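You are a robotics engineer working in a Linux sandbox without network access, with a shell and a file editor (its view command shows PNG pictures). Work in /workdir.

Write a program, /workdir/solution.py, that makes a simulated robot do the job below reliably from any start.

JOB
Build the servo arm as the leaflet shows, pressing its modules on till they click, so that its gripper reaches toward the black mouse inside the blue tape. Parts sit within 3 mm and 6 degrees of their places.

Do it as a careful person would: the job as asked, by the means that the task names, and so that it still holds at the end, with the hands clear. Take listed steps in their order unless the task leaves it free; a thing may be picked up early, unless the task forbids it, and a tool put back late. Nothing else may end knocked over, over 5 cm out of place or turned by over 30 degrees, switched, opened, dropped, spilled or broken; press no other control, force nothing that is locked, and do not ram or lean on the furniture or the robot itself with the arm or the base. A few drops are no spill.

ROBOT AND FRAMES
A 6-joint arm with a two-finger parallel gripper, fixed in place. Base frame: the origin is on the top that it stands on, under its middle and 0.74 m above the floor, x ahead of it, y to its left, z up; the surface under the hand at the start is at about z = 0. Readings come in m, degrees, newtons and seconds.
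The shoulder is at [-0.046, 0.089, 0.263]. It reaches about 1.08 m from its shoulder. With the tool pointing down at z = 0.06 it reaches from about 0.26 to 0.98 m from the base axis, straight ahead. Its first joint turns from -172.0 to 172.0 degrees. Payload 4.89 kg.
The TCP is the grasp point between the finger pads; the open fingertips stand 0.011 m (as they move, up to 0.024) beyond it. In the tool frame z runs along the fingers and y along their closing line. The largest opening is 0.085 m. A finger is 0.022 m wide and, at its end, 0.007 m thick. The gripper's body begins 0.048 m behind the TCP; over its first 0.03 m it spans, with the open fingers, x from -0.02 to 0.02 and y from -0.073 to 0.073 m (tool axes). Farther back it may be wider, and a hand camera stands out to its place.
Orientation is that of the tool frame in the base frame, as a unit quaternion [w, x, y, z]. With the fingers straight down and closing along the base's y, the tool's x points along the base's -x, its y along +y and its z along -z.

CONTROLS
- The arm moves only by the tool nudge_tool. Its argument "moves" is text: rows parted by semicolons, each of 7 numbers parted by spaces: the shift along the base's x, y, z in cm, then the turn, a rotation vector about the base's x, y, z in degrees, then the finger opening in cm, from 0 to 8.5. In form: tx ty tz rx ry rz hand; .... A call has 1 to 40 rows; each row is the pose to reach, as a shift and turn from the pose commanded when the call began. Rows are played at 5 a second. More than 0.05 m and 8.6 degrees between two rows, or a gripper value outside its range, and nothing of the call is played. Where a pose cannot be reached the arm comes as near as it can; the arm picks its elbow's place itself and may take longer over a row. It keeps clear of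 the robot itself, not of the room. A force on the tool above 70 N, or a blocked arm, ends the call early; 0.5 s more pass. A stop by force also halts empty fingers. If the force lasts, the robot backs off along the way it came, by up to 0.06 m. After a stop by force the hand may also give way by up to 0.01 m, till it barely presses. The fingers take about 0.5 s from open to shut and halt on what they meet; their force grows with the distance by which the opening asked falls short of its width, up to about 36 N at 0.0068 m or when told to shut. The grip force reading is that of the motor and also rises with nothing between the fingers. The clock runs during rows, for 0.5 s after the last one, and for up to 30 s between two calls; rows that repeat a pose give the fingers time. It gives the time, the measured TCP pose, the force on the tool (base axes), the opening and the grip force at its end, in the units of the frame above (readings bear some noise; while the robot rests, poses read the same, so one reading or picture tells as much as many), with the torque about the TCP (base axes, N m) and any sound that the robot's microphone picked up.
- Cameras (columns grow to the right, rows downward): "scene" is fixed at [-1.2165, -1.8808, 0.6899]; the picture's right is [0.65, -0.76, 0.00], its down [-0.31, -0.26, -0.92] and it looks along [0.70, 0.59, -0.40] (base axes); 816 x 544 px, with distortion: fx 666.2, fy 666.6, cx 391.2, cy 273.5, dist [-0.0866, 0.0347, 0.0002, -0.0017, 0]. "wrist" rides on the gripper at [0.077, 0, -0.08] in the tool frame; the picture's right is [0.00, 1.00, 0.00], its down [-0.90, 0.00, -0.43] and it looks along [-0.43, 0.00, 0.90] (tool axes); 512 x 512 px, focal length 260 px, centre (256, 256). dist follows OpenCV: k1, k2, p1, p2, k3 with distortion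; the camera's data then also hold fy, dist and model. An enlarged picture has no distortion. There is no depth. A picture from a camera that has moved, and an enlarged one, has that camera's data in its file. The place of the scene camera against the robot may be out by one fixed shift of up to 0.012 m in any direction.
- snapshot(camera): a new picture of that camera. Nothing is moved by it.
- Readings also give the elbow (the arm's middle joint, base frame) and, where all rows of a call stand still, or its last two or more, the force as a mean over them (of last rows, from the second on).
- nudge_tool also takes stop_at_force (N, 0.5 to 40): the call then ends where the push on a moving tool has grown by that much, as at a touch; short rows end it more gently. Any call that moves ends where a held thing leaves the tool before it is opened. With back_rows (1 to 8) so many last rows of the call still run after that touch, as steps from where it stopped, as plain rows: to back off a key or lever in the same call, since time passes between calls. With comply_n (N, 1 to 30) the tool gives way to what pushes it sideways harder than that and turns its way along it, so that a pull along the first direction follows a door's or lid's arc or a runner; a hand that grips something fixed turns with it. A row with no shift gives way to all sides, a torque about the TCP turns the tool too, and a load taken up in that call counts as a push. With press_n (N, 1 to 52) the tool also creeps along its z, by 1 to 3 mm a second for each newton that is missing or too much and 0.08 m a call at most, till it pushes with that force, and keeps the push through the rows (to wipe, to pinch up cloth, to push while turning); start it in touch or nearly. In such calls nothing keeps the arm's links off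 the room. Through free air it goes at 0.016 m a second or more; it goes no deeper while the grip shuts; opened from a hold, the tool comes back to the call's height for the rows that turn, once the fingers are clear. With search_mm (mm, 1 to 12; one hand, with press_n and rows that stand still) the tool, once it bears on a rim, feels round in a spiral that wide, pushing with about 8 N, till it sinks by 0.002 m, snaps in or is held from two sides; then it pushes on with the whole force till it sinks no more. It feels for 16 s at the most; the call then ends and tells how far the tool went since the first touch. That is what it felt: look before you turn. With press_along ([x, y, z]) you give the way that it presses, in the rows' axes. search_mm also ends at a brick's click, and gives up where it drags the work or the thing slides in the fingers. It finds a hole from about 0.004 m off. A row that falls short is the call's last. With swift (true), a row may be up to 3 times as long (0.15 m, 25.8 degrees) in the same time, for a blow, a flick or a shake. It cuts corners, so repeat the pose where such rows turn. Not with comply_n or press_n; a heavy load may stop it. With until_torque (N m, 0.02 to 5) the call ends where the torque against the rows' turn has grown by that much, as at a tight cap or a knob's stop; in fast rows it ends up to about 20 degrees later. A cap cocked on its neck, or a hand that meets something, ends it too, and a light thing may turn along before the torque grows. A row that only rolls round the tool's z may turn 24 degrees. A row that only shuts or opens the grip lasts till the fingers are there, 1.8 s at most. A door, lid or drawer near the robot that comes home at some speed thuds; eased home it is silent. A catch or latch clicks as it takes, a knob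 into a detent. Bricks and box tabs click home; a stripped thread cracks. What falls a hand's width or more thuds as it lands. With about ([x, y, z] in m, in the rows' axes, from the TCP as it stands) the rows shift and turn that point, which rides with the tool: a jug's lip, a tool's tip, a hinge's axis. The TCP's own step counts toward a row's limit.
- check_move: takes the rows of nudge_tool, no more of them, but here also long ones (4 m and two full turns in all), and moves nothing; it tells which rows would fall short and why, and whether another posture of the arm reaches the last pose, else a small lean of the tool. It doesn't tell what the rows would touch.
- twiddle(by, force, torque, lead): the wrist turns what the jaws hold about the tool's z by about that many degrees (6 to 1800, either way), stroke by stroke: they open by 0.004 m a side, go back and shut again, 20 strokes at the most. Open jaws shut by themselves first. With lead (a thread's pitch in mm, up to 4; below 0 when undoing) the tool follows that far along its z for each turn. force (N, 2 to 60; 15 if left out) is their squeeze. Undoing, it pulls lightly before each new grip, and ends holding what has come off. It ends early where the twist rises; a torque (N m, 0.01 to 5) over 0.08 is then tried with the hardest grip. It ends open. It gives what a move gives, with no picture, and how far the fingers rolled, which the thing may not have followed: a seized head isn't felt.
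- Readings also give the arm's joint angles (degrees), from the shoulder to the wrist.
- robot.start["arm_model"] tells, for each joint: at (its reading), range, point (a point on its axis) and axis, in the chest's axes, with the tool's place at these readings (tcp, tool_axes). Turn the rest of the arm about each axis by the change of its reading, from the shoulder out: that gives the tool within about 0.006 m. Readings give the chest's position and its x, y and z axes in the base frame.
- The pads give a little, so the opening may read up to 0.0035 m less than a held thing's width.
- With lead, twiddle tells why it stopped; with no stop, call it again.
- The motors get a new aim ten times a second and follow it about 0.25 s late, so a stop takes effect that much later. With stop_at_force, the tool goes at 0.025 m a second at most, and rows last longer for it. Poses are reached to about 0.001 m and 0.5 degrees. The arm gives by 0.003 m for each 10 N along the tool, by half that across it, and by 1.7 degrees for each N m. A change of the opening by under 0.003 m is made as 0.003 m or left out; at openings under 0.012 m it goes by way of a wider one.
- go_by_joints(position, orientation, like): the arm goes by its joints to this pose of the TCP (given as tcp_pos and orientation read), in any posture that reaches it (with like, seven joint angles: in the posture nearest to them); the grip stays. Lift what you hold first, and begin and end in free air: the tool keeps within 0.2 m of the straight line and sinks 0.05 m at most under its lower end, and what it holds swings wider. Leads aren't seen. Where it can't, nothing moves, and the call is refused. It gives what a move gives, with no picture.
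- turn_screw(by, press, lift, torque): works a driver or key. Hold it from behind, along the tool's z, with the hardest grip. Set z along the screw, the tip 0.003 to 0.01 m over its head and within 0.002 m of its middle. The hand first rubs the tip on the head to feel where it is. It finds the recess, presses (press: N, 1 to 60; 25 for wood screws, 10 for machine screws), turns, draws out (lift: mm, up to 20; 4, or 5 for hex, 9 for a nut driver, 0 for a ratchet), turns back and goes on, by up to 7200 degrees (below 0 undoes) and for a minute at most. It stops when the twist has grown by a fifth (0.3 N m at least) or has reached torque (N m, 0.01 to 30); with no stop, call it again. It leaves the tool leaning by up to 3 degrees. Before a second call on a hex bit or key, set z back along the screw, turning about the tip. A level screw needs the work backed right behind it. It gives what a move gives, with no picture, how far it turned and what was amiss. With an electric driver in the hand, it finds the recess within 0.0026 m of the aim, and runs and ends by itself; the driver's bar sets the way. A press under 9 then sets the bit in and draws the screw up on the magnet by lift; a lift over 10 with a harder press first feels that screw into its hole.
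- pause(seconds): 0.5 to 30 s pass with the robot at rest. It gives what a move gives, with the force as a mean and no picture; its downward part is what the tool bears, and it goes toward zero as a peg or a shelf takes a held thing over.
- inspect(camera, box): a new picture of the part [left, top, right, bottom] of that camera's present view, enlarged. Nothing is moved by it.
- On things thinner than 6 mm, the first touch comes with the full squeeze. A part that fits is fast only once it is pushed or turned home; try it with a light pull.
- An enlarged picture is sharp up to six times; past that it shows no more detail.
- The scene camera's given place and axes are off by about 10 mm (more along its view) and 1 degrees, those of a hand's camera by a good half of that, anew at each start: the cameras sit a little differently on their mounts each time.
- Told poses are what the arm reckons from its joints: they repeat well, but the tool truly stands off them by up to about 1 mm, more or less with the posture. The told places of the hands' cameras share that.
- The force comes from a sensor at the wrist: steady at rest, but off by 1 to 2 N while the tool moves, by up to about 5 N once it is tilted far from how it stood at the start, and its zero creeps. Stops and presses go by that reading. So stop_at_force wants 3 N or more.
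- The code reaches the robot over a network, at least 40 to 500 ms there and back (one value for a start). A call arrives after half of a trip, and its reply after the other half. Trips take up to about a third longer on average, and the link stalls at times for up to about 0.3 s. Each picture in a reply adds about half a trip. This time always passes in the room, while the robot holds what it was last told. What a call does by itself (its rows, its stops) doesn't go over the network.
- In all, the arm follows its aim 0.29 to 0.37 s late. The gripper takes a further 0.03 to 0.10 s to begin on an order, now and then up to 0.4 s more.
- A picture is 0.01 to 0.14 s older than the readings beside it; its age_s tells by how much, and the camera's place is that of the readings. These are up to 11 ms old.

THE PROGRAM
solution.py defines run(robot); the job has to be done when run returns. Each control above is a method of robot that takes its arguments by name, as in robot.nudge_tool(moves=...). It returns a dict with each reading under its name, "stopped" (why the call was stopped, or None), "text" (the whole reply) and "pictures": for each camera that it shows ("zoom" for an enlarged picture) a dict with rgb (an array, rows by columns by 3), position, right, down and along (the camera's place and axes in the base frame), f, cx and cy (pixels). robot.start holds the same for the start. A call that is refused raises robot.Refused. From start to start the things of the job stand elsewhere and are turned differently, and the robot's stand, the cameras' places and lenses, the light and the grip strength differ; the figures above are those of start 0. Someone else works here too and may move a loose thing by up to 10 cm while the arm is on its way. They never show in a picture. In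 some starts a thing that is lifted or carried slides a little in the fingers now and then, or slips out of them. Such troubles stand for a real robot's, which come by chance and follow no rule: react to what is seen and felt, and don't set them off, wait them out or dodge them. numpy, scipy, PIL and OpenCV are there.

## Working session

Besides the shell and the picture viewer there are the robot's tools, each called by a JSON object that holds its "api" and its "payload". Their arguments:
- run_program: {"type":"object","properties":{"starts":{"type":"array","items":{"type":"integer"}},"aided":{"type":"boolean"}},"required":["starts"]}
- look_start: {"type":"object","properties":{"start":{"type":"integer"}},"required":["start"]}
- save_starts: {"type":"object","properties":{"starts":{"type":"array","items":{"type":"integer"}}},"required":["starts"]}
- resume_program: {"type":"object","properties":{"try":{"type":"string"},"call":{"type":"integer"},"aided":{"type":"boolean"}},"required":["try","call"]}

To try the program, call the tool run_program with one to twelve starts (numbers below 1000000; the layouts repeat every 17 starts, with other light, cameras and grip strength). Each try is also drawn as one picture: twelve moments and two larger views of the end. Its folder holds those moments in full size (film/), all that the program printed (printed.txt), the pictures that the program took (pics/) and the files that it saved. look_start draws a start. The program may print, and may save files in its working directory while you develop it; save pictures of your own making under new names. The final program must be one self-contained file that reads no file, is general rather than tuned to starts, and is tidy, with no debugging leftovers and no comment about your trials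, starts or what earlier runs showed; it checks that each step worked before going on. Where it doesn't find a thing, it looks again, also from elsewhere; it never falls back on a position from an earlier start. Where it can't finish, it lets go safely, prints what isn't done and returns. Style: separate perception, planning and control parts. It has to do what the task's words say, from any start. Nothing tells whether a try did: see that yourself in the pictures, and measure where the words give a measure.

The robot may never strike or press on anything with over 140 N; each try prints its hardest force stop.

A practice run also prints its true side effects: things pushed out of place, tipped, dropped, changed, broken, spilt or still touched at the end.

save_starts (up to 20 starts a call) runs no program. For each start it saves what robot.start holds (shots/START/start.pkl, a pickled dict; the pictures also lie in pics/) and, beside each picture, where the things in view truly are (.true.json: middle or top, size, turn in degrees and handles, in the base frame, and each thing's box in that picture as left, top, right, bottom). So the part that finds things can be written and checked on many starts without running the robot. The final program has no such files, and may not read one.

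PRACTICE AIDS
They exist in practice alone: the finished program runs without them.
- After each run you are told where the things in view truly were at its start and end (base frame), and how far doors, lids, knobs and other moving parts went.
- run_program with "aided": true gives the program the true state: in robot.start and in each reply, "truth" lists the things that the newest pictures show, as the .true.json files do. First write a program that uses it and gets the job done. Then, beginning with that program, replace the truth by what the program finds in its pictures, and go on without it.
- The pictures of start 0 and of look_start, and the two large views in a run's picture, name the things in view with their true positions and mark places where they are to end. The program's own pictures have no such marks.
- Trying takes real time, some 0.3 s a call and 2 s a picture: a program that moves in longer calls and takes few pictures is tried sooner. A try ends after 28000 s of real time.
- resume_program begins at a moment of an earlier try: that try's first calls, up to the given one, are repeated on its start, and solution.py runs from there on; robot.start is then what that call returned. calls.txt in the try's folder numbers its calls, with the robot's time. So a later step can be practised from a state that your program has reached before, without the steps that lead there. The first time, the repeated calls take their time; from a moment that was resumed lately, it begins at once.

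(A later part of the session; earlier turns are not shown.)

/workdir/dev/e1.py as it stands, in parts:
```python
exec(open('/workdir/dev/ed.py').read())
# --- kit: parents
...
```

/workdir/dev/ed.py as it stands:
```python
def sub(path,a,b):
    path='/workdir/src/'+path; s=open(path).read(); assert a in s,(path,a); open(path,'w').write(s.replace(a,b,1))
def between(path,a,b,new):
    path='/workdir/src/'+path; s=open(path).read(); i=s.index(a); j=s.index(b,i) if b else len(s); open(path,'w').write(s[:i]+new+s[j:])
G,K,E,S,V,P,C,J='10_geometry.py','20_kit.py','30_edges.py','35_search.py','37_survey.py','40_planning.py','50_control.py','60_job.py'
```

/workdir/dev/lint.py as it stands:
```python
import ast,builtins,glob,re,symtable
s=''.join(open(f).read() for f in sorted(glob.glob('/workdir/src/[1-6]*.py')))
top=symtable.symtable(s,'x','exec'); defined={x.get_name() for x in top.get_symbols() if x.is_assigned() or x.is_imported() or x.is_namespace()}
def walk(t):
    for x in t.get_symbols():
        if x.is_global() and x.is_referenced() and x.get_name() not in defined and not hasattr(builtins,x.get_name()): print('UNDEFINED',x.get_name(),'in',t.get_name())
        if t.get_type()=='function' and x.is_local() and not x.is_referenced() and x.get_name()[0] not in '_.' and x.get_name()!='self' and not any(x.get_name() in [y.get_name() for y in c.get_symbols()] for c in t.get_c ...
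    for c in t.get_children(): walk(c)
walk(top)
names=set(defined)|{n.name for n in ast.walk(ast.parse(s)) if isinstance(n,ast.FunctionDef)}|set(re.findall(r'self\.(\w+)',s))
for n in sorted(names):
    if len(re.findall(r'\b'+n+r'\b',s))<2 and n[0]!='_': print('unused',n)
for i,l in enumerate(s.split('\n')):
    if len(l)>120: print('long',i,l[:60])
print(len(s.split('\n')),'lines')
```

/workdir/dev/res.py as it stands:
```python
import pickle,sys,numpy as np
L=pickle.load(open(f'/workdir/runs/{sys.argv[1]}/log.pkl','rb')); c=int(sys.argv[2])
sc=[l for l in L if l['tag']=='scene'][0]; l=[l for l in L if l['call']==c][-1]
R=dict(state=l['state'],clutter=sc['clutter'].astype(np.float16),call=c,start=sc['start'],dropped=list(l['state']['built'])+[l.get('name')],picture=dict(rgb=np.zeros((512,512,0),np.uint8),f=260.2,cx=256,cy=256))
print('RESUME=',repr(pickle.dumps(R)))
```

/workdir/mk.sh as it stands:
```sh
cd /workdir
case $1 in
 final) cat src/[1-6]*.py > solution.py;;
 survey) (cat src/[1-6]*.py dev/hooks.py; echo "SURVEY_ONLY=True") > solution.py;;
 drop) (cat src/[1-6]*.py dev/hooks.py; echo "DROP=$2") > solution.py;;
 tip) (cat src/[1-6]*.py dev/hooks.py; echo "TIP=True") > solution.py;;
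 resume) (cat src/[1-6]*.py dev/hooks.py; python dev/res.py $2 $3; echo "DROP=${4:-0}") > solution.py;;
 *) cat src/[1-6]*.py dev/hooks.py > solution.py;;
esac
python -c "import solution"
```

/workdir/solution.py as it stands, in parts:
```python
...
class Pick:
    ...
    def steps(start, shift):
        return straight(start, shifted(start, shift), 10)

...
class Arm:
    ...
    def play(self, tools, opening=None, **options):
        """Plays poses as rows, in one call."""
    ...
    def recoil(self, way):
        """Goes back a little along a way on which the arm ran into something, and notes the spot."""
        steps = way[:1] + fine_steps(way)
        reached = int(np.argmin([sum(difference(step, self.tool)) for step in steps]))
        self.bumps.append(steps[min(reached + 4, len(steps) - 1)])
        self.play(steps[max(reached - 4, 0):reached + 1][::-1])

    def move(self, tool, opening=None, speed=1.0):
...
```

```bash
cd /workdir && cat src/60_job.py
```

```text
class Scout:
    """Moves the hand about, and keeps the scene up to date from what its camera sees."""

    AHEAD = (120, 0, 392, 272)      # the part of the picture that looks along the fingers

    def __init__(self, robot):
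        self.arm = Arm(robot)
        self.kinematics = Kinematics(robot.start)
        self.scene = Scene(table=LEAFLET.high[2])
        self.load = None
        self.doubtful = []          # the parts that the survey saw poorly or not at all
        self.glimpses = {}          # name of a loose part: the last views that showed it as it lies

    def space(self, without=None):
        return Space(self.kinematics, self.scene, without)

    def go(self, tool, opening=None, then=()):
        """Travels to a pose, if there is a free way to it and the arm can go on to the poses after it."""
        arm = self.arm
        if not self.kinematics.reaches(arm.aim):
            arm.move(self.kinematics.eased(arm.aim, arm.roll), speed=0.5)
        cruise = 0 if self.load else self.scene.table + 175
        ways = routes(self.space(), arm.aim, tool, max(opening or 0, arm.width), self.load, cruise)
        for way in itertools.islice(ways, 3):
            if arm.can_follow(way, then):
                arm.follow(way, opening)
                return True
        return False

    def face(self, spot, distance, yaw=0, lean=(0, 0), unhidden=False):
        """Brings the camera over a spot, with the hand empty and open; tells whether it could."""
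        tools = viewpoints(self.space(), self.arm.lens, spot, distance, yaw, lean, unhidden)
        return any(self.go(tool, FULL_OPENING) for tool in itertools.islice(tools, 6))

    def look_round(self, spot, distance, radius, leans, unhidden=False):
        """Enlarged views of the table round a spot, one for each wished lean."""
        ring = np.add(spot, [radius * heading(angle) for angle in range(0, 360, 30)])
        yaw = -100 if apply(inverse(self.scene.board), spot)[1] > 0 else 100
        return [self.arm.view(ring, 1.1) for lean in leans if self.face(spot, distance, yaw, lean, unhidden)]

    def find_board(self):
        """Finds the board, and with it the camera's true place on the hand."""
        arm, kinematics = self.arm, self.kinematics
        start = kinematics.coordinates(arm.aim)
        arm.move(kinematics.tool_at([start[0], max(start[1], 465), max(start[2], 380), *start[3:]]), FULL_OPENING)
        for bearing in (0, 35, -35, 70, -70):
            if not self.go(kinematics.tool_at([bearing, 465, 420, 0, 0, bearing])):
                continue
            view = arm.view()
            arm.lens.table = table_colour([view])
            board = find_board(view, kinematics.shoulder * (1, 1, 0) + 600 * heading(bearing))
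            if board is None:
                continue
            wishes = ((0, (0, 0)), (0, (20, 0)), (70, (0, 20)), (130, (10, 0)), (-70, (-10, -20)), (-150, (0, 0)))
            views = [arm.view(apply(board, BOARD.points))
                     for yaw, lean in wishes if self.face(board[:3, 3], 440, yaw, lean)]
            if len(views) >= 4:
                rough = guess_mount(arm.lens, views, [fit_board(board, view).place for view in views])
                board = calibrate_fully(arm.lens, views, rough)
                if board is not None:
                    self.scene.board = pose(board[:3, 3], yaw=yaw_of(board))
                    return
            arm.lens.mount = TOLD_MOUNT.copy()
        raise Trouble('the base board was not found')

    def sweep(self, columns, rows, distance):
        """A wide and an enlarged view from over each of some points in the board's frame."""
        views = []
        for number, x in enumerate(columns):
            for y in rows[::1 if number % 2 else -1]:
                spot = apply(self.scene.board, (x, y, 0))
                if self.kinematics.serves(spot) and self.face(spot, distance, -100 if y > 0 else 100):
                    views += [self.arm.view(), self.arm.view(window=self.AHEAD)]
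        return views

    def survey(self):
        """Finds the parts and all else that stands round the board."""
        scene = self.scene
        kinds = {name: (part.shape, part.period) for name, part in PARTS.items()} | {'stand': (STAND, 180)}
        views = self.sweep((-400, -200, 0, 200, 400), (-200, 0, 200), 470)
        self.arm.lens.table = table_colour(views[1::2])
        leaflets = [(LEAFLET, place) for place in find_leaflets(views, scene.board)]
        found = {}
        for rows in ((), (-100, 100), (-290, 0, 230)):
            views += self.sweep((-500, -300, -100, 100, 300, 440), rows, 430)
            relief = Relief(Grid.about(scene.board, (660, 440), 4.0), views)
            known = [(BOARD, scene.board)] + leaflets + [(kinds[name][0], found[name][1]) for name in found]
            spots = [spot for spot in relief.spots(known) if self.kinematics.serves(spot)]
            found |= recognise({name: kind for name, kind in kinds.items() if name not in found}, spots, views, known)
            if found.keys() >= PARTS.keys():
                break
        self.doubtful = [name for name in PARTS if name not in found or found[name][0] < SURE_MERIT]
        scene.table = scene.board[2, 3]
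        scene.loose = {name: found[name][1] for name in PARTS if name in found}
        scene.fixtures = leaflets + [(STAND, found[name][1]) for name in found if name not in PARTS]
        scene.clutter = relief.clutter(scene.things())
        scene.enclose()

    def sightings(self, name):
        """Looks for a part, first where it was thought to be and then all over the table: (merit, pose) in turn."""
        part, scene = PARTS[name], self.scene
        regions = [(apply(scene.board, (x, 0, 0)), 330, 480) for x in (-280, 280)]
        if name in scene.loose:
            spot = np.r_[foot(part.shape, scene.loose[name])[:2], scene.table]
            regions = [(spot, 150, 340), (spot, 300, 480)] + regions
        for middle, reach, distance in regions:
            views = self.look_round(middle, distance, reach + 20, ((20, 0), (0, 20), (0, -20)))
            others = scene.around(middle, 1.5 * reach, name)
            guesses = [(merit, place) for tile in tiles(middle, reach) if views
                       for merit, place in seek(part, views, scene.floors(*tile), others)
                       if self.kinematics.serves(foot(part.shape, place))]
            for merit, place in far_apart(part.shape, guesses, 4):
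                plain = merit > 0.8 and foot(part.shape, place)[2] < scene.table + 5 and not part.shape.words
                yield (merit, place) if plain else self.look_closely(name, place)

    def search(self, name):
        """Looks for a part till it is clearly seen, else takes the best sighting; tells whether there was one."""
        best, found = LEAST_MERIT, None
        self.glimpses.pop(name, None)
        for merit, place in self.sightings(name):
            if merit > min(best + 0.05, CLEAR_MERIT):
                best, found = merit, place
            if best > CLEAR_MERIT:
                break
        if found is not None:
            self.scene.note(name, found)
        return found is not None

    def find_again(self, name):
        if not self.search(name):
            raise Trouble(f'the {name} was not found')

    def look_closely(self, name, guess):
        """Looks from several sides at what may be a part: (merit, pose)."""
        part, scene = PARTS[name], self.scene
        spot = apply(guess, part.shape.middle)
        views = self.look_round(spot, 270, part.shape.radius + 35, ((0, 0), (30, 0), (-10, 30), (-10, -30)), True)
        if len(views) < 2:
            return 0.0, guess
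        return study(part, guess, views, scene.levels(spot), scene.around(spot, 150, name))

    def find_board_again(self):
        scene = self.scene
        views = self.look_round(scene.board[:3, 3], 520, 260, ((20, 0), (0, 20), (0, -20)))
        found = refit_board(scene.assembly(), scene.board, views) if views else None
        if found is None or not np.nanmedian(found.support) > 0.5:
            raise Trouble('the base board was not found')
        scene.board = found.place

    def check(self, name, least=LEAST_MERIT):
        """Looks at a loose part from where the hand is; tells whether it is about where it should be."""
        part, place = PARTS[name], self.scene.loose[name]
        view, earlier = self.arm.view(apply(place, part.shape.corners), 1.7), self.glimpses.pop(name, [])
        merit, seen = examine(part, place, [view], self.scene.around(place[:3, 3], 120, name), earlier)
        if merit > least:
            self.scene.loose[name], self.glimpses[name] = seen, earlier[-3:] + [view]
        return merit > least


class Builder(Scout):
    """Takes the parts and builds them in."""

    def __init__(self, robot):
        super().__init__(robot)
        self.taken_at = None        # the tool's pose when it shut on the load
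        self.in_hand = None         # how the load looked when its hold was last known
        self.unsure = set()         # the things that have to be looked for
        self.shaken = False         # whether something fell since the parts that lie free on the board were checked

    def holding(self):
        return self.load is not None and self.arm.width > 0.5 * self.load.width and self.arm.opening == 0

    def locate(self):
        """Looks for all things whose place is not sure."""
        while self.doubtful:
            self.search(self.doubtful.pop())
            self.scene.enclose()
        if 'board' in self.unsure:
            self.find_board_again()
            self.unsure.discard('board')
        for name in [name for name in PARTS if name in self.unsure]:
            self.find_again(name)
            self.unsure.discard(name)

    def take(self, name, planner):
        """Picks a part up as a planner says, and gives what it planned for it; None if there is no plan."""
        scene, confirmed = self.scene, False
        for _ in range(8):
            plan, expected = planner(), scene.loose[name]
            if plan is None:
                return None
            pick, goal = plan
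            if not self.go(pick.hover, pick.opening, [pick.tool]):
                scene.barred.append(pick.tool)
            elif self.check(name) or confirmed:
                if is_near(expected, scene.loose[name], 3, 4):
                    self.grip(pick, scene.loose[name] @ inverse(expected) @ pick.tool)
                    return goal
            else:
                self.find_again(name)
                confirmed = coincide(PARTS[name].shape, expected, scene.loose[name], 4)
        self.unsure.add(name)
        raise Trouble(f'the {name} could not be approached')

    def grip(self, pick, tool):
        """Goes down on a part, shuts the fingers, and lifts it."""
        arm, load = self.arm, replace(pick.load)
        place = tool @ load.hold
        arm.move(tool @ pose((0, 0, -35)))
        self.unsure.add(load.name)
        self.glimpses.pop(load.name, None)
        if arm.feel(tool, 7):
            self.scene.barred.append(tool)
            raise Trouble(f'the fingers met something at the {load.name}')
        arm.fingers(0, 4)
        if not (-load.width / 2 if pick.rough else -4.5) < arm.width - load.width < 2.5:
            arm.fingers(pick.opening)
            self.scene.barred.append(tool)
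            raise Trouble(f'the fingers did not close on the {load.name}')
        load.hold = load.hold.copy()
        load.hold[[0, 2], 3] = (inverse(arm.tool) @ place)[[0, 2], 3]
        self.in_hand = fit_hold(load.shape, load.hold, arm.view(apply(place, load.shape.corners), 1.4),
                                self.scene.around(place[:3, 3], 80, load.name))
        self.load, self.taken_at = load, tool
        del self.scene.loose[load.name]
        self.unsure.discard(load.name)
        arm.move(shifted(arm.aim, (0, 0, 2 if pick.rough else 26)))

    def carry(self, end, height):
        """Travels to some height over a pose of the tool, if the arm can go on to that pose and draw back from it."""
        return self.go(shifted(end, (0, 0, height)), then=[end, end @ pose((0, 0, -HOVER))])

    def bring(self, place, height):
        """Carries the load to some height over a pose, and gives a view of it there."""
        arm, load = self.arm, self.load
        end = place @ inverse(load.hold)
        if not self.carry(end, height):
            self.scene.barred.append(end)
            raise Trouble(f'there is no way to carry the {load.name}')
        if not self.holding():
            raise Trouble(f'the {load.name} slipped out')
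        view = arm.view(np.r_[apply(arm.tool @ load.hold, load.shape.corners), apply(place, load.shape.corners)], 1.4)
        slide = slide_in_hand(load.shape, self.in_hand, view, self.scene.around(place[:3, 3], 150))
        if slide is None:
            raise Trouble(f'the {load.name} has moved far in the fingers')
        load.hold, self.in_hand.place = slide @ load.hold, slide @ self.in_hand.place
        return view

    def let_go(self):
        """Opens the fingers, draws the hand back, and gives the pose in which the load was left."""
        arm, load = self.arm, self.load
        arm.ease()
        place = arm.tool @ load.hold
        arm.fingers(min(load.width + 9, FULL_OPENING))
        self.load, self.scene.loose[load.name] = None, place
        arm.move(arm.aim @ pose((0, 0, -HOVER)))
        return place

    def put_down(self, place, final):
        """Lets the load go on the table in one pose, from which it is to come to rest in another."""
        name = self.load.name
        self.bring(place, 26)
        self.arm.feel(shifted(place @ inverse(self.load.hold), (0, 0, -4)), 4, 2.0)
        self.let_go()
        self.scene.loose[name] = final
        if not (is_near(place, final, 1, 1) and self.check(name, 0.7)):
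            self.unsure.add(name)

    def aim_at(self, name, seat):
        """Brings the load over its seat: (the seat as it is found, the tool's pose that puts the load home)."""
        scene, load, part = self.scene, self.load, PARTS[name]
        for height in sorted({0, part.mate[2]}, reverse=True):
            view = self.bring(scene.board @ scene.true_seat(name, seat), height + part.travel + 35)
        if part.clicks and angle_between(-load.hold[:3, 2], np.array(Z)) > MOST_TILT:
            raise Trouble(f'the {name} has tilted in the fingers')
        held = view.tool @ load.hold
        if part.is_disc:
            load.hold = spun(load.hold, part.mate, fit_spin(load.shape, held, view, []))
        if part.parent:
            under, place = PARTS[part.parent], scene.board @ scene.built[part.parent]
            others = [thing for thing in scene.around(place[:3, 3], 150) if thing[0] is not under.shape]
            twist = fit_spin(under.shape, place, view, others + [(load.shape, held)])
            if abs(twist) > PLAY:
                scene.built[part.parent] = spun(scene.built[part.parent], under.mate, twist)
        seat = scene.true_seat(name, seat)
        return seat, self.board_under(part, seat, view) @ seat @ inverse(load.hold)

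    def board_under(self, part, seat, view):
        """The board's pose as a view of the load over its seat shows it; a clear view of its deck corrects it."""
        scene, others = self.scene, [(part.shape, view.tool @ self.load.hold)]
        found = fit_mate(scene.assembly(), scene.board, apply(seat, part.mate), [view], others, 4 if part.parent else 6)
        clear = found.support[0] > 0.88 and not part.parent
        if found.support[0] < 0.4 or difference(found.place, scene.board)[0] > (6 if clear else 3):
            self.unsure.add('board')
            raise Trouble('the board is not where it was')
        if clear:
            scene.board = pose(np.r_[found.place[:2, 3], scene.table], yaw=yaw_of(found.place))
        return found.place if found.support[0] > 0.6 else scene.board

    def insert(self, part, end):
        """Lowers the load till it has slid on to its seat; tells whether it has."""
        arm = self.arm

        def sunk():
            return arm.tool[2, 3] - end[2, 3] < max(part.travel - 4, 4)

        if not is_near(arm.aim, shifted(end, (0, 0, arm.aim[2, 3] - end[2, 3])), 1, 1):
            arm.move(shifted(end, (0, 0, part.travel + 35)), speed=0.5)
        if arm.feel(shifted(end, (0, 0, part.travel + 6)), 6):
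            return False
        unloaded = arm.force
        arm.feel(shifted(end, (0, 0, -2 if part.clicks else -4)), 5, 1.5)
        if part.keyed_unseen and not sunk():
            self.feel_for_key(apply(self.load.hold, part.mate), sunk, unloaded)
        if not sunk():
            arm.play([arm.aim] * 5, press_n=10)
        if not (sunk() or part.keyed_unseen):
            arm.play([arm.aim] * 5, press_n=10, search_mm=3)
        return sunk() or arm.clicked()

    def feel_for_key(self, mouth, sunk, unloaded):
        """Turns the load under a light push till its socket drops on to the peg, which a dip on the way points to.

        It turns about the socket's mouth, a point in the tool's frame.
        """
        arm = self.arm
        step, push, lowest_yet = np.copysign(7, arm.roll), 7, np.inf

        def spin(angle):
            slack, pivot = 0.1 * (arm.force - unloaded) * (1, 1, 0), apply(arm.aim, mouth)
            arm.play([pose(pivot + slack * share, yaw=angle * share) @ shifted(arm.aim, -pivot)
                      for share in (0.2, 0.4, 0.6, 0.8, 1, 1, 1)], press_n=push)

        for _ in range(22):
            spin(step)
            if arm.torque[2] * np.sign(step) < -0.15:
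                spin(-2 * np.sign(step))
            if sunk():
                return
            if arm.tool[2, 3] > lowest_yet + 0.4:
                step, push, lowest_yet = np.copysign(4, -step), 10, np.inf
            lowest_yet = min(lowest_yet, arm.tool[2, 3])

    def press(self, end, forces):
        """Presses harder and harder till there is a click, or the tool has sunk too far."""
        arm = self.arm
        for force in forces:
            if not arm.clicked() and arm.tool[2, 3] > end[2, 3] - 3.5:
                arm.play([arm.aim] * 5, press_n=force)
        arm.ease()

    def push_home(self, name, place):
        """Presses on top of a part with the shut fingertips, if it is seen to stand on its seat."""
        arm = self.arm
        if not (self.check(name) and is_near(place, self.scene.loose[name], 5, 5)):
            return
        end = plan_push(self.space(name), name, place)
        if end is not None and self.go(shifted(end, (0, 0, 30)), 0, [end]):
            arm.feel(shifted(end, (0, 0, -2)), 5, 1.5)
            self.press(end, (15, 22, 28, 34))
            arm.move(shifted(end, (0, 0, HOVER)), FULL_OPENING)

    def seat(self, name, planned):
        """Puts the load in its place, presses it home and checks it."""
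        arm, scene, part = self.arm, self.scene, PARTS[name]
        for _ in range(3):
            seat, end = self.aim_at(name, planned)
            arm.sounds.clear()
            if self.insert(part, end):
                break
            arm.ease()
            arm.move(shifted(arm.aim, (0, 0, part.travel + 25)), speed=0.5)
        else:
            raise Trouble(f'the {name} does not go on')
        if part.clicks:
            self.press(end, (12, 18, 22, 26))
        self.let_go()
        place = scene.loose[name] = scene.board @ seat
        if part.clicks and not arm.clicked():
            self.push_home(name, place)
        if not (part.clicks and arm.clicked()):
            if not self.check(name):
                self.unsure |= {name, 'board'}
            if part.clicks or name in self.unsure or not is_near(place, scene.loose[name], 2.2, 4):
                raise Trouble(f'the {name} is not home')
        del scene.loose[name]
        scene.built[name] = seat

    def remedy(self, name):
        """Moves a part to where it is easier to take; tells whether that could be done."""
        goal = self.take(name, lambda: plan_remedy(self.kinematics, self.scene, name))
        if goal is not None:
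            (released, final), hold = goal, self.load.hold
            self.put_down(released, final)
            self.locate()
            if self.scene.loose[name][2, 2] < final[2, 2] - 0.2:
                self.scene.mishaps.append((name, hold, released[2, :3]))
        return goal is not None

    def drag(self, name):
        """Drags a part that cannot be lifted; tells whether that could be done."""
        shift = self.take(name, lambda: plan_drag(self.space(name), name, self.scene.loose[name]))
        if shift is not None:
            self.arm.feel(shifted(self.arm.aim, shift), 12)
            self.let_go()
            self.unsure.add(name)
            self.locate()
        return shift is not None

    def clear_away(self, name):
        """Moves a part from where it lies; first a neighbour, if that keeps the hand from it."""
        scene = self.scene
        if self.remedy(name):
            return
        other = blocker(self.kinematics, scene, name)
        if other in scene.built:
            scene.loose[other] = scene.board @ scene.built.pop(other)
        if not (other and self.remedy(other) and self.remedy(name)) and not self.drag(name):
            scene.barred.clear()
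            self.unsure.add(name)
            raise Trouble(f'the hand finds no room at the {name}')

    def look_ahead(self, name):
        """Before a tall part goes on, moves the later parts that it would put out of reach."""
        if PARTS[name].seat[2] + PARTS[name].shape.high[2] > 130:
            for later in [other for other in self.scene.loose if other != name]:
                space = Space(self.kinematics, self.scene.before(later), later)
                if not easy_to_seat(space, later, self.scene.loose[later]) and \
                        easy_to_seat(self.space(later), later, self.scene.loose[later]) or \
                        plan_seating(space, later, self.scene.loose[later]) is None:
                    self.remedy(later)

    def review(self):
        """Looks whether the parts that do not click are still in their places; those that are not count as loose."""
        scene = self.scene
        for name in scene.lying_free():
            part, place = PARTS[name], scene.board @ scene.built[name]
            views = self.look_round(place[:3, 3], 300, part.shape.radius + 30, ((0, 0), (20, 20)), True)
            if not views:
                continue
            seat = scene.built.pop(name)
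            merit, seen = examine(part, place, views, scene.around(place[:3, 3], 150))
            board = fit_mate(scene.assembly(), scene.board, seat[:3, 3], views, [(part.shape, seen)], 4)
            if np.nan_to_num(board.support).mean() > 0.7:
                place = board.place @ seat
            if merit > LEAST_MERIT and is_near(place, seen, 2.4, 4.5):
                scene.built[name] = seat
            else:
                scene.loose[name] = seen if merit > LEAST_MERIT else place
                self.find_again(name)
                if is_near(place, scene.loose[name], 2.4, 4.5):
                    scene.built[name] = seat
                    del scene.loose[name]
        self.shaken = False

    def recover(self):
        """Gets the hand empty and clear after some trouble."""
        arm, scene, load = self.arm, self.scene, self.load
        arm.play([arm.aim] * 2)
        if self.holding():
            arm.ease()
            arm.move(shifted(arm.aim, (0, 0, 20)), speed=0.5)
            return self.set_aside()
        if load is not None:
            place = arm.tool @ load.hold
            scene.loose[load.name] = shifted(place, (0, 0, scene.table - foot(load.shape, place)[2]))
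            scene.barred.append(self.taken_at)
            self.unsure.add(load.name)
            self.load, self.shaken = None, True
        self.back_off()

    def back_off(self):
        """Draws the empty hand back a little; where the arm cannot go that way, it takes another free one."""
        arm, space = self.arm, self.space()
        needed = np.clip(space.room(arm.aim, arm.width), -50, 5) - 1
        others = (shifted(arm.aim, (0, 0, 40)), self.kinematics.eased(arm.aim, arm.roll))
        free = [end for end in others if space.room_along(straight(arm.aim, end, 10), arm.width) > needed]
        for end in [arm.aim @ pose((0, 0, -40))] + free:
            if self.kinematics.reaches(end) and arm.can_follow([end]):
                return arm.move(end, speed=0.5)

    def set_aside(self):
        """Lays the load down on a free spot by touch alone: upright if it nearly is, else as it is turned now."""
        arm, load, space = self.arm, self.load, self.space()
        place = arm.tool @ load.hold
        if place[2, 2] > 0.9:
            place = pose(place[:3, 3], yaw=yaw_of(place))
        under = foot(load.shape, place)
        for spot in free_spots(space, load.shape, under):
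            end = shifted(place, spot - under) @ inverse(load.hold)
            roomy = space.room(shifted(end, (0, 0, 8)), load.width + 12, load) > 6
            if roomy and self.carry(end, 35):
                arm.feel(shifted(end, (0, 0, -10)), 4, 2.0)
                self.let_go()
                self.unsure.add(load.name)
                return
        raise Trouble(f'there is no room to lay the {load.name} down')

    def advance(self, name):
        """Builds a part in, or does the next thing that this needs."""
        scene = self.scene
        if name not in scene.loose:
            self.find_again(name)
        for other in scene.in_the_way(name):
            self.clear_away(other)
        if self.next_part() == name:
            self.look_ahead(name)
            seat = self.take(name, lambda: plan_seating(self.space(name), name, scene.loose[name]))
            if seat is None:
                self.clear_away(name)
            else:
                self.seat(name, seat)

    def next_part(self):
        return next((name for name in PARTS if name not in self.scene.built), None)

    def build(self):
        """Builds all parts in, in their order, and tries again after trouble."""
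        tries, troubled = collections.Counter(), False
        while tries[self.next_part()] < MOST_TRIES:
            tries[self.next_part()] += 1
            try:
                if troubled:
                    self.recover()
                    troubled = False
                self.locate()
                if self.shaken or self.next_part() is None:
                    self.review()
                if self.next_part() is None:
                    return
                self.advance(self.next_part())
            except SETBACKS as trouble:
                print(f'Trying again: {trouble}.')
                troubled = True

    def withdraw(self):
        """Ends with the hand empty and well above everything."""
        for _ in range(3):
            try:
                if self.load is not None:
                    self.recover()
                if self.scene.board is not None:
                    self.face(self.scene.board[:3, 3], 520)
                return
            except SETBACKS as trouble:
                print(f'While withdrawing: {trouble}.')


def run(robot):
    builder = Builder(robot)
    try:
        builder.find_board()
        builder.survey()
        builder.build()
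    except Exception as trouble:
        print(f'Stopped: {trouble}.')
    builder.withdraw()
    left = [name for name in PARTS if name not in builder.scene.built]
    print('Not built in: ' + ', '.join(left) if left else 'The servo arm is built.')
```

```bash
cd /workdir && (time timeout 560 python dev/stress2.py 1000 1024) 2>&1 | tail -40
```

```text
1000 1_start3 ['stop button:lean8/w30', 'elbow servo:lean15/w12', 'forearm:lean15/w28', 'counterweight:lean23/w28', 'gripper:lean8/w33', 'upper arm link:lean23/w24'] 8
1001 _start10 ['turntable:lean8/w56', 'gripper:lean8/w22'] 5
1002 _start12 ['base servo:lean15/w20', 'elbow servo:lean38/w41', 'forearm:lean8/w12', 'counterweight:lean45/w28', 'wrist servo:lean0/w34'] 6
1003 2_start3 ['shoulder servo:lean8/w42', 'counterweight:lean15/w28', 'gripper:lean0/w33', 'DRAG elbow servo [ -6.08 -34.47   0.  ] lean25', 'elbow servo:lean30/w18'] 14
1004 _start14 ['turntable:lean8/w56', 'shoulder servo:lean30/w18', 'forearm:lean0/w12', 'upper arm link:lean8/w26'] 5
1005 2_start7 ['mouse:lean0/w50', 'controller:lean8/w60', 'elbow servo:lean38/w41', 'forearm:lean38/w28', 'counterweight:lean38/w28', 'gripper:lean15/w33'] 7
1006 2_start8 ['turntable:lean8/w56', 'elbow servo:lean8/w42', 'forearm:lean15/w12'] 3
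1007 1_start1 ['forearm:lean0/w12', 'wrist servo:lean15/w34', 'upper arm link:lean8/w32'] 6
1008 2_start4 ['controller:lean15/w46', 'base servo:lean8/w20', 'forearm:lean38/w28', 'counterweight:lean0/w28', 'gripper:lean8/w33'] 4
1009 _start14 ['controller:lean23/w46', 'turntable:lean23/w56', 'forearm:lean8/w28'] 3
1010 _start14 ['shoulder servo:lean23/w42', 'forearm:lean0/w12', 'gripper:lean0/w33'] 3
1011 2_start3 ['stop button:lean8/w30', 'base servo:lean8/w53', 'shoulder servo:lean30/w41', 'forearm:lean15/w12', 'camera:lean0/w24', 'upper arm link:lean23/w32', 'DRAG elbow servo [-53.62 -45.     0.  ] lean45', 'elbow servo:lean15/w45'] 5
1012 _start15 ['controller:lean15/w46', 'forearm:lean15/w12'] 3
1013 1_start2 ['battery:lean8/w50', 'base servo:lean8/w53', 'elbow servo:lean23/w12', 'forearm:lean38/w28', 'counterweight:lean23/w28', 'upper arm link:lean30/w24'] 3
1014 _start12 ['shoulder servo:lean15/w45', 'elbow servo:lean23/w42', 'forearm:lean0/w12', 'counterweight:lean0/w28', 'upper arm link:lean8/w32'] 3
1015 _start11 ['DRAG base servo [-6.08 34.47  0.  ] lean38', 'base servo:lean53/w53', 'turntable:lean15/w12', 'shoulder servo:lean8/w42', 'elbow servo:lean30/w41', 'forearm:lean0/w12'] 5
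1016 _start13 ['controller:lean23/w46', 'forearm:lean15/w28', 'counterweight:lean0/w28'] 2
1017 8_start5 ['elbow servo:lean15/w45', 'forearm:lean23/w12', 'counterweight:lean0/w28', 'upper arm link:lean30/w32'] 4
1018 3_start9 ['counterweight:lean15/w28', 'upper arm link:lean30/w32'] 3
1019 2_start4 ['elbow servo:lean23/w42', 'forearm:lean15/w12'] 2
1020 3_start9 ['turntable:lean8/w56', 'shoulder servo:lean8/w42', 'elbow servo:lean8/w42', 'forearm:lean30/w28', 'counterweight:lean0/w28', 'upper arm link:lean23/w24'] 3
1021 1_start3 ['base servo:lean38/w40', 'shoulder servo:lean8/w42', 'forearm:lean8/w28', 'counterweight:lean23/w28', 'upper arm link:lean30/w32'] 5
1022 3_start9 ['controller:lean8/w60', 'base servo:lean15/w20', 'shoulder servo:lean8/w42', 'forearm:lean0/w12', 'upper arm link:lean23/w32'] 5
1023 2_start2 ['shoulder servo:lean30/w41', 'forearm:lean23/w28', 'counterweight:lean8/w28'] 2

real	1m57.352s
user	1m59.834s
sys	0m0.464s
```

```bash
cd /workdir && python - <<'E'
exec(open('dev/ed.py').read())
sub(C, """        self.play(steps[max(reached - 4, 0):reached + 1][::-1])
""", """        back = steps[max(reached - 4, 0):reached + 1][::-1]
        self.play(back + back[-1:] * 2)
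""")
E
sh mk.sh final && cp solution.py dev/final_072.py && rm -rf dev/src_072 && cp -r src dev/src_072 && python dev/lint.py | grep -v "unused local"
```

```text
unused run
2753 lines
```

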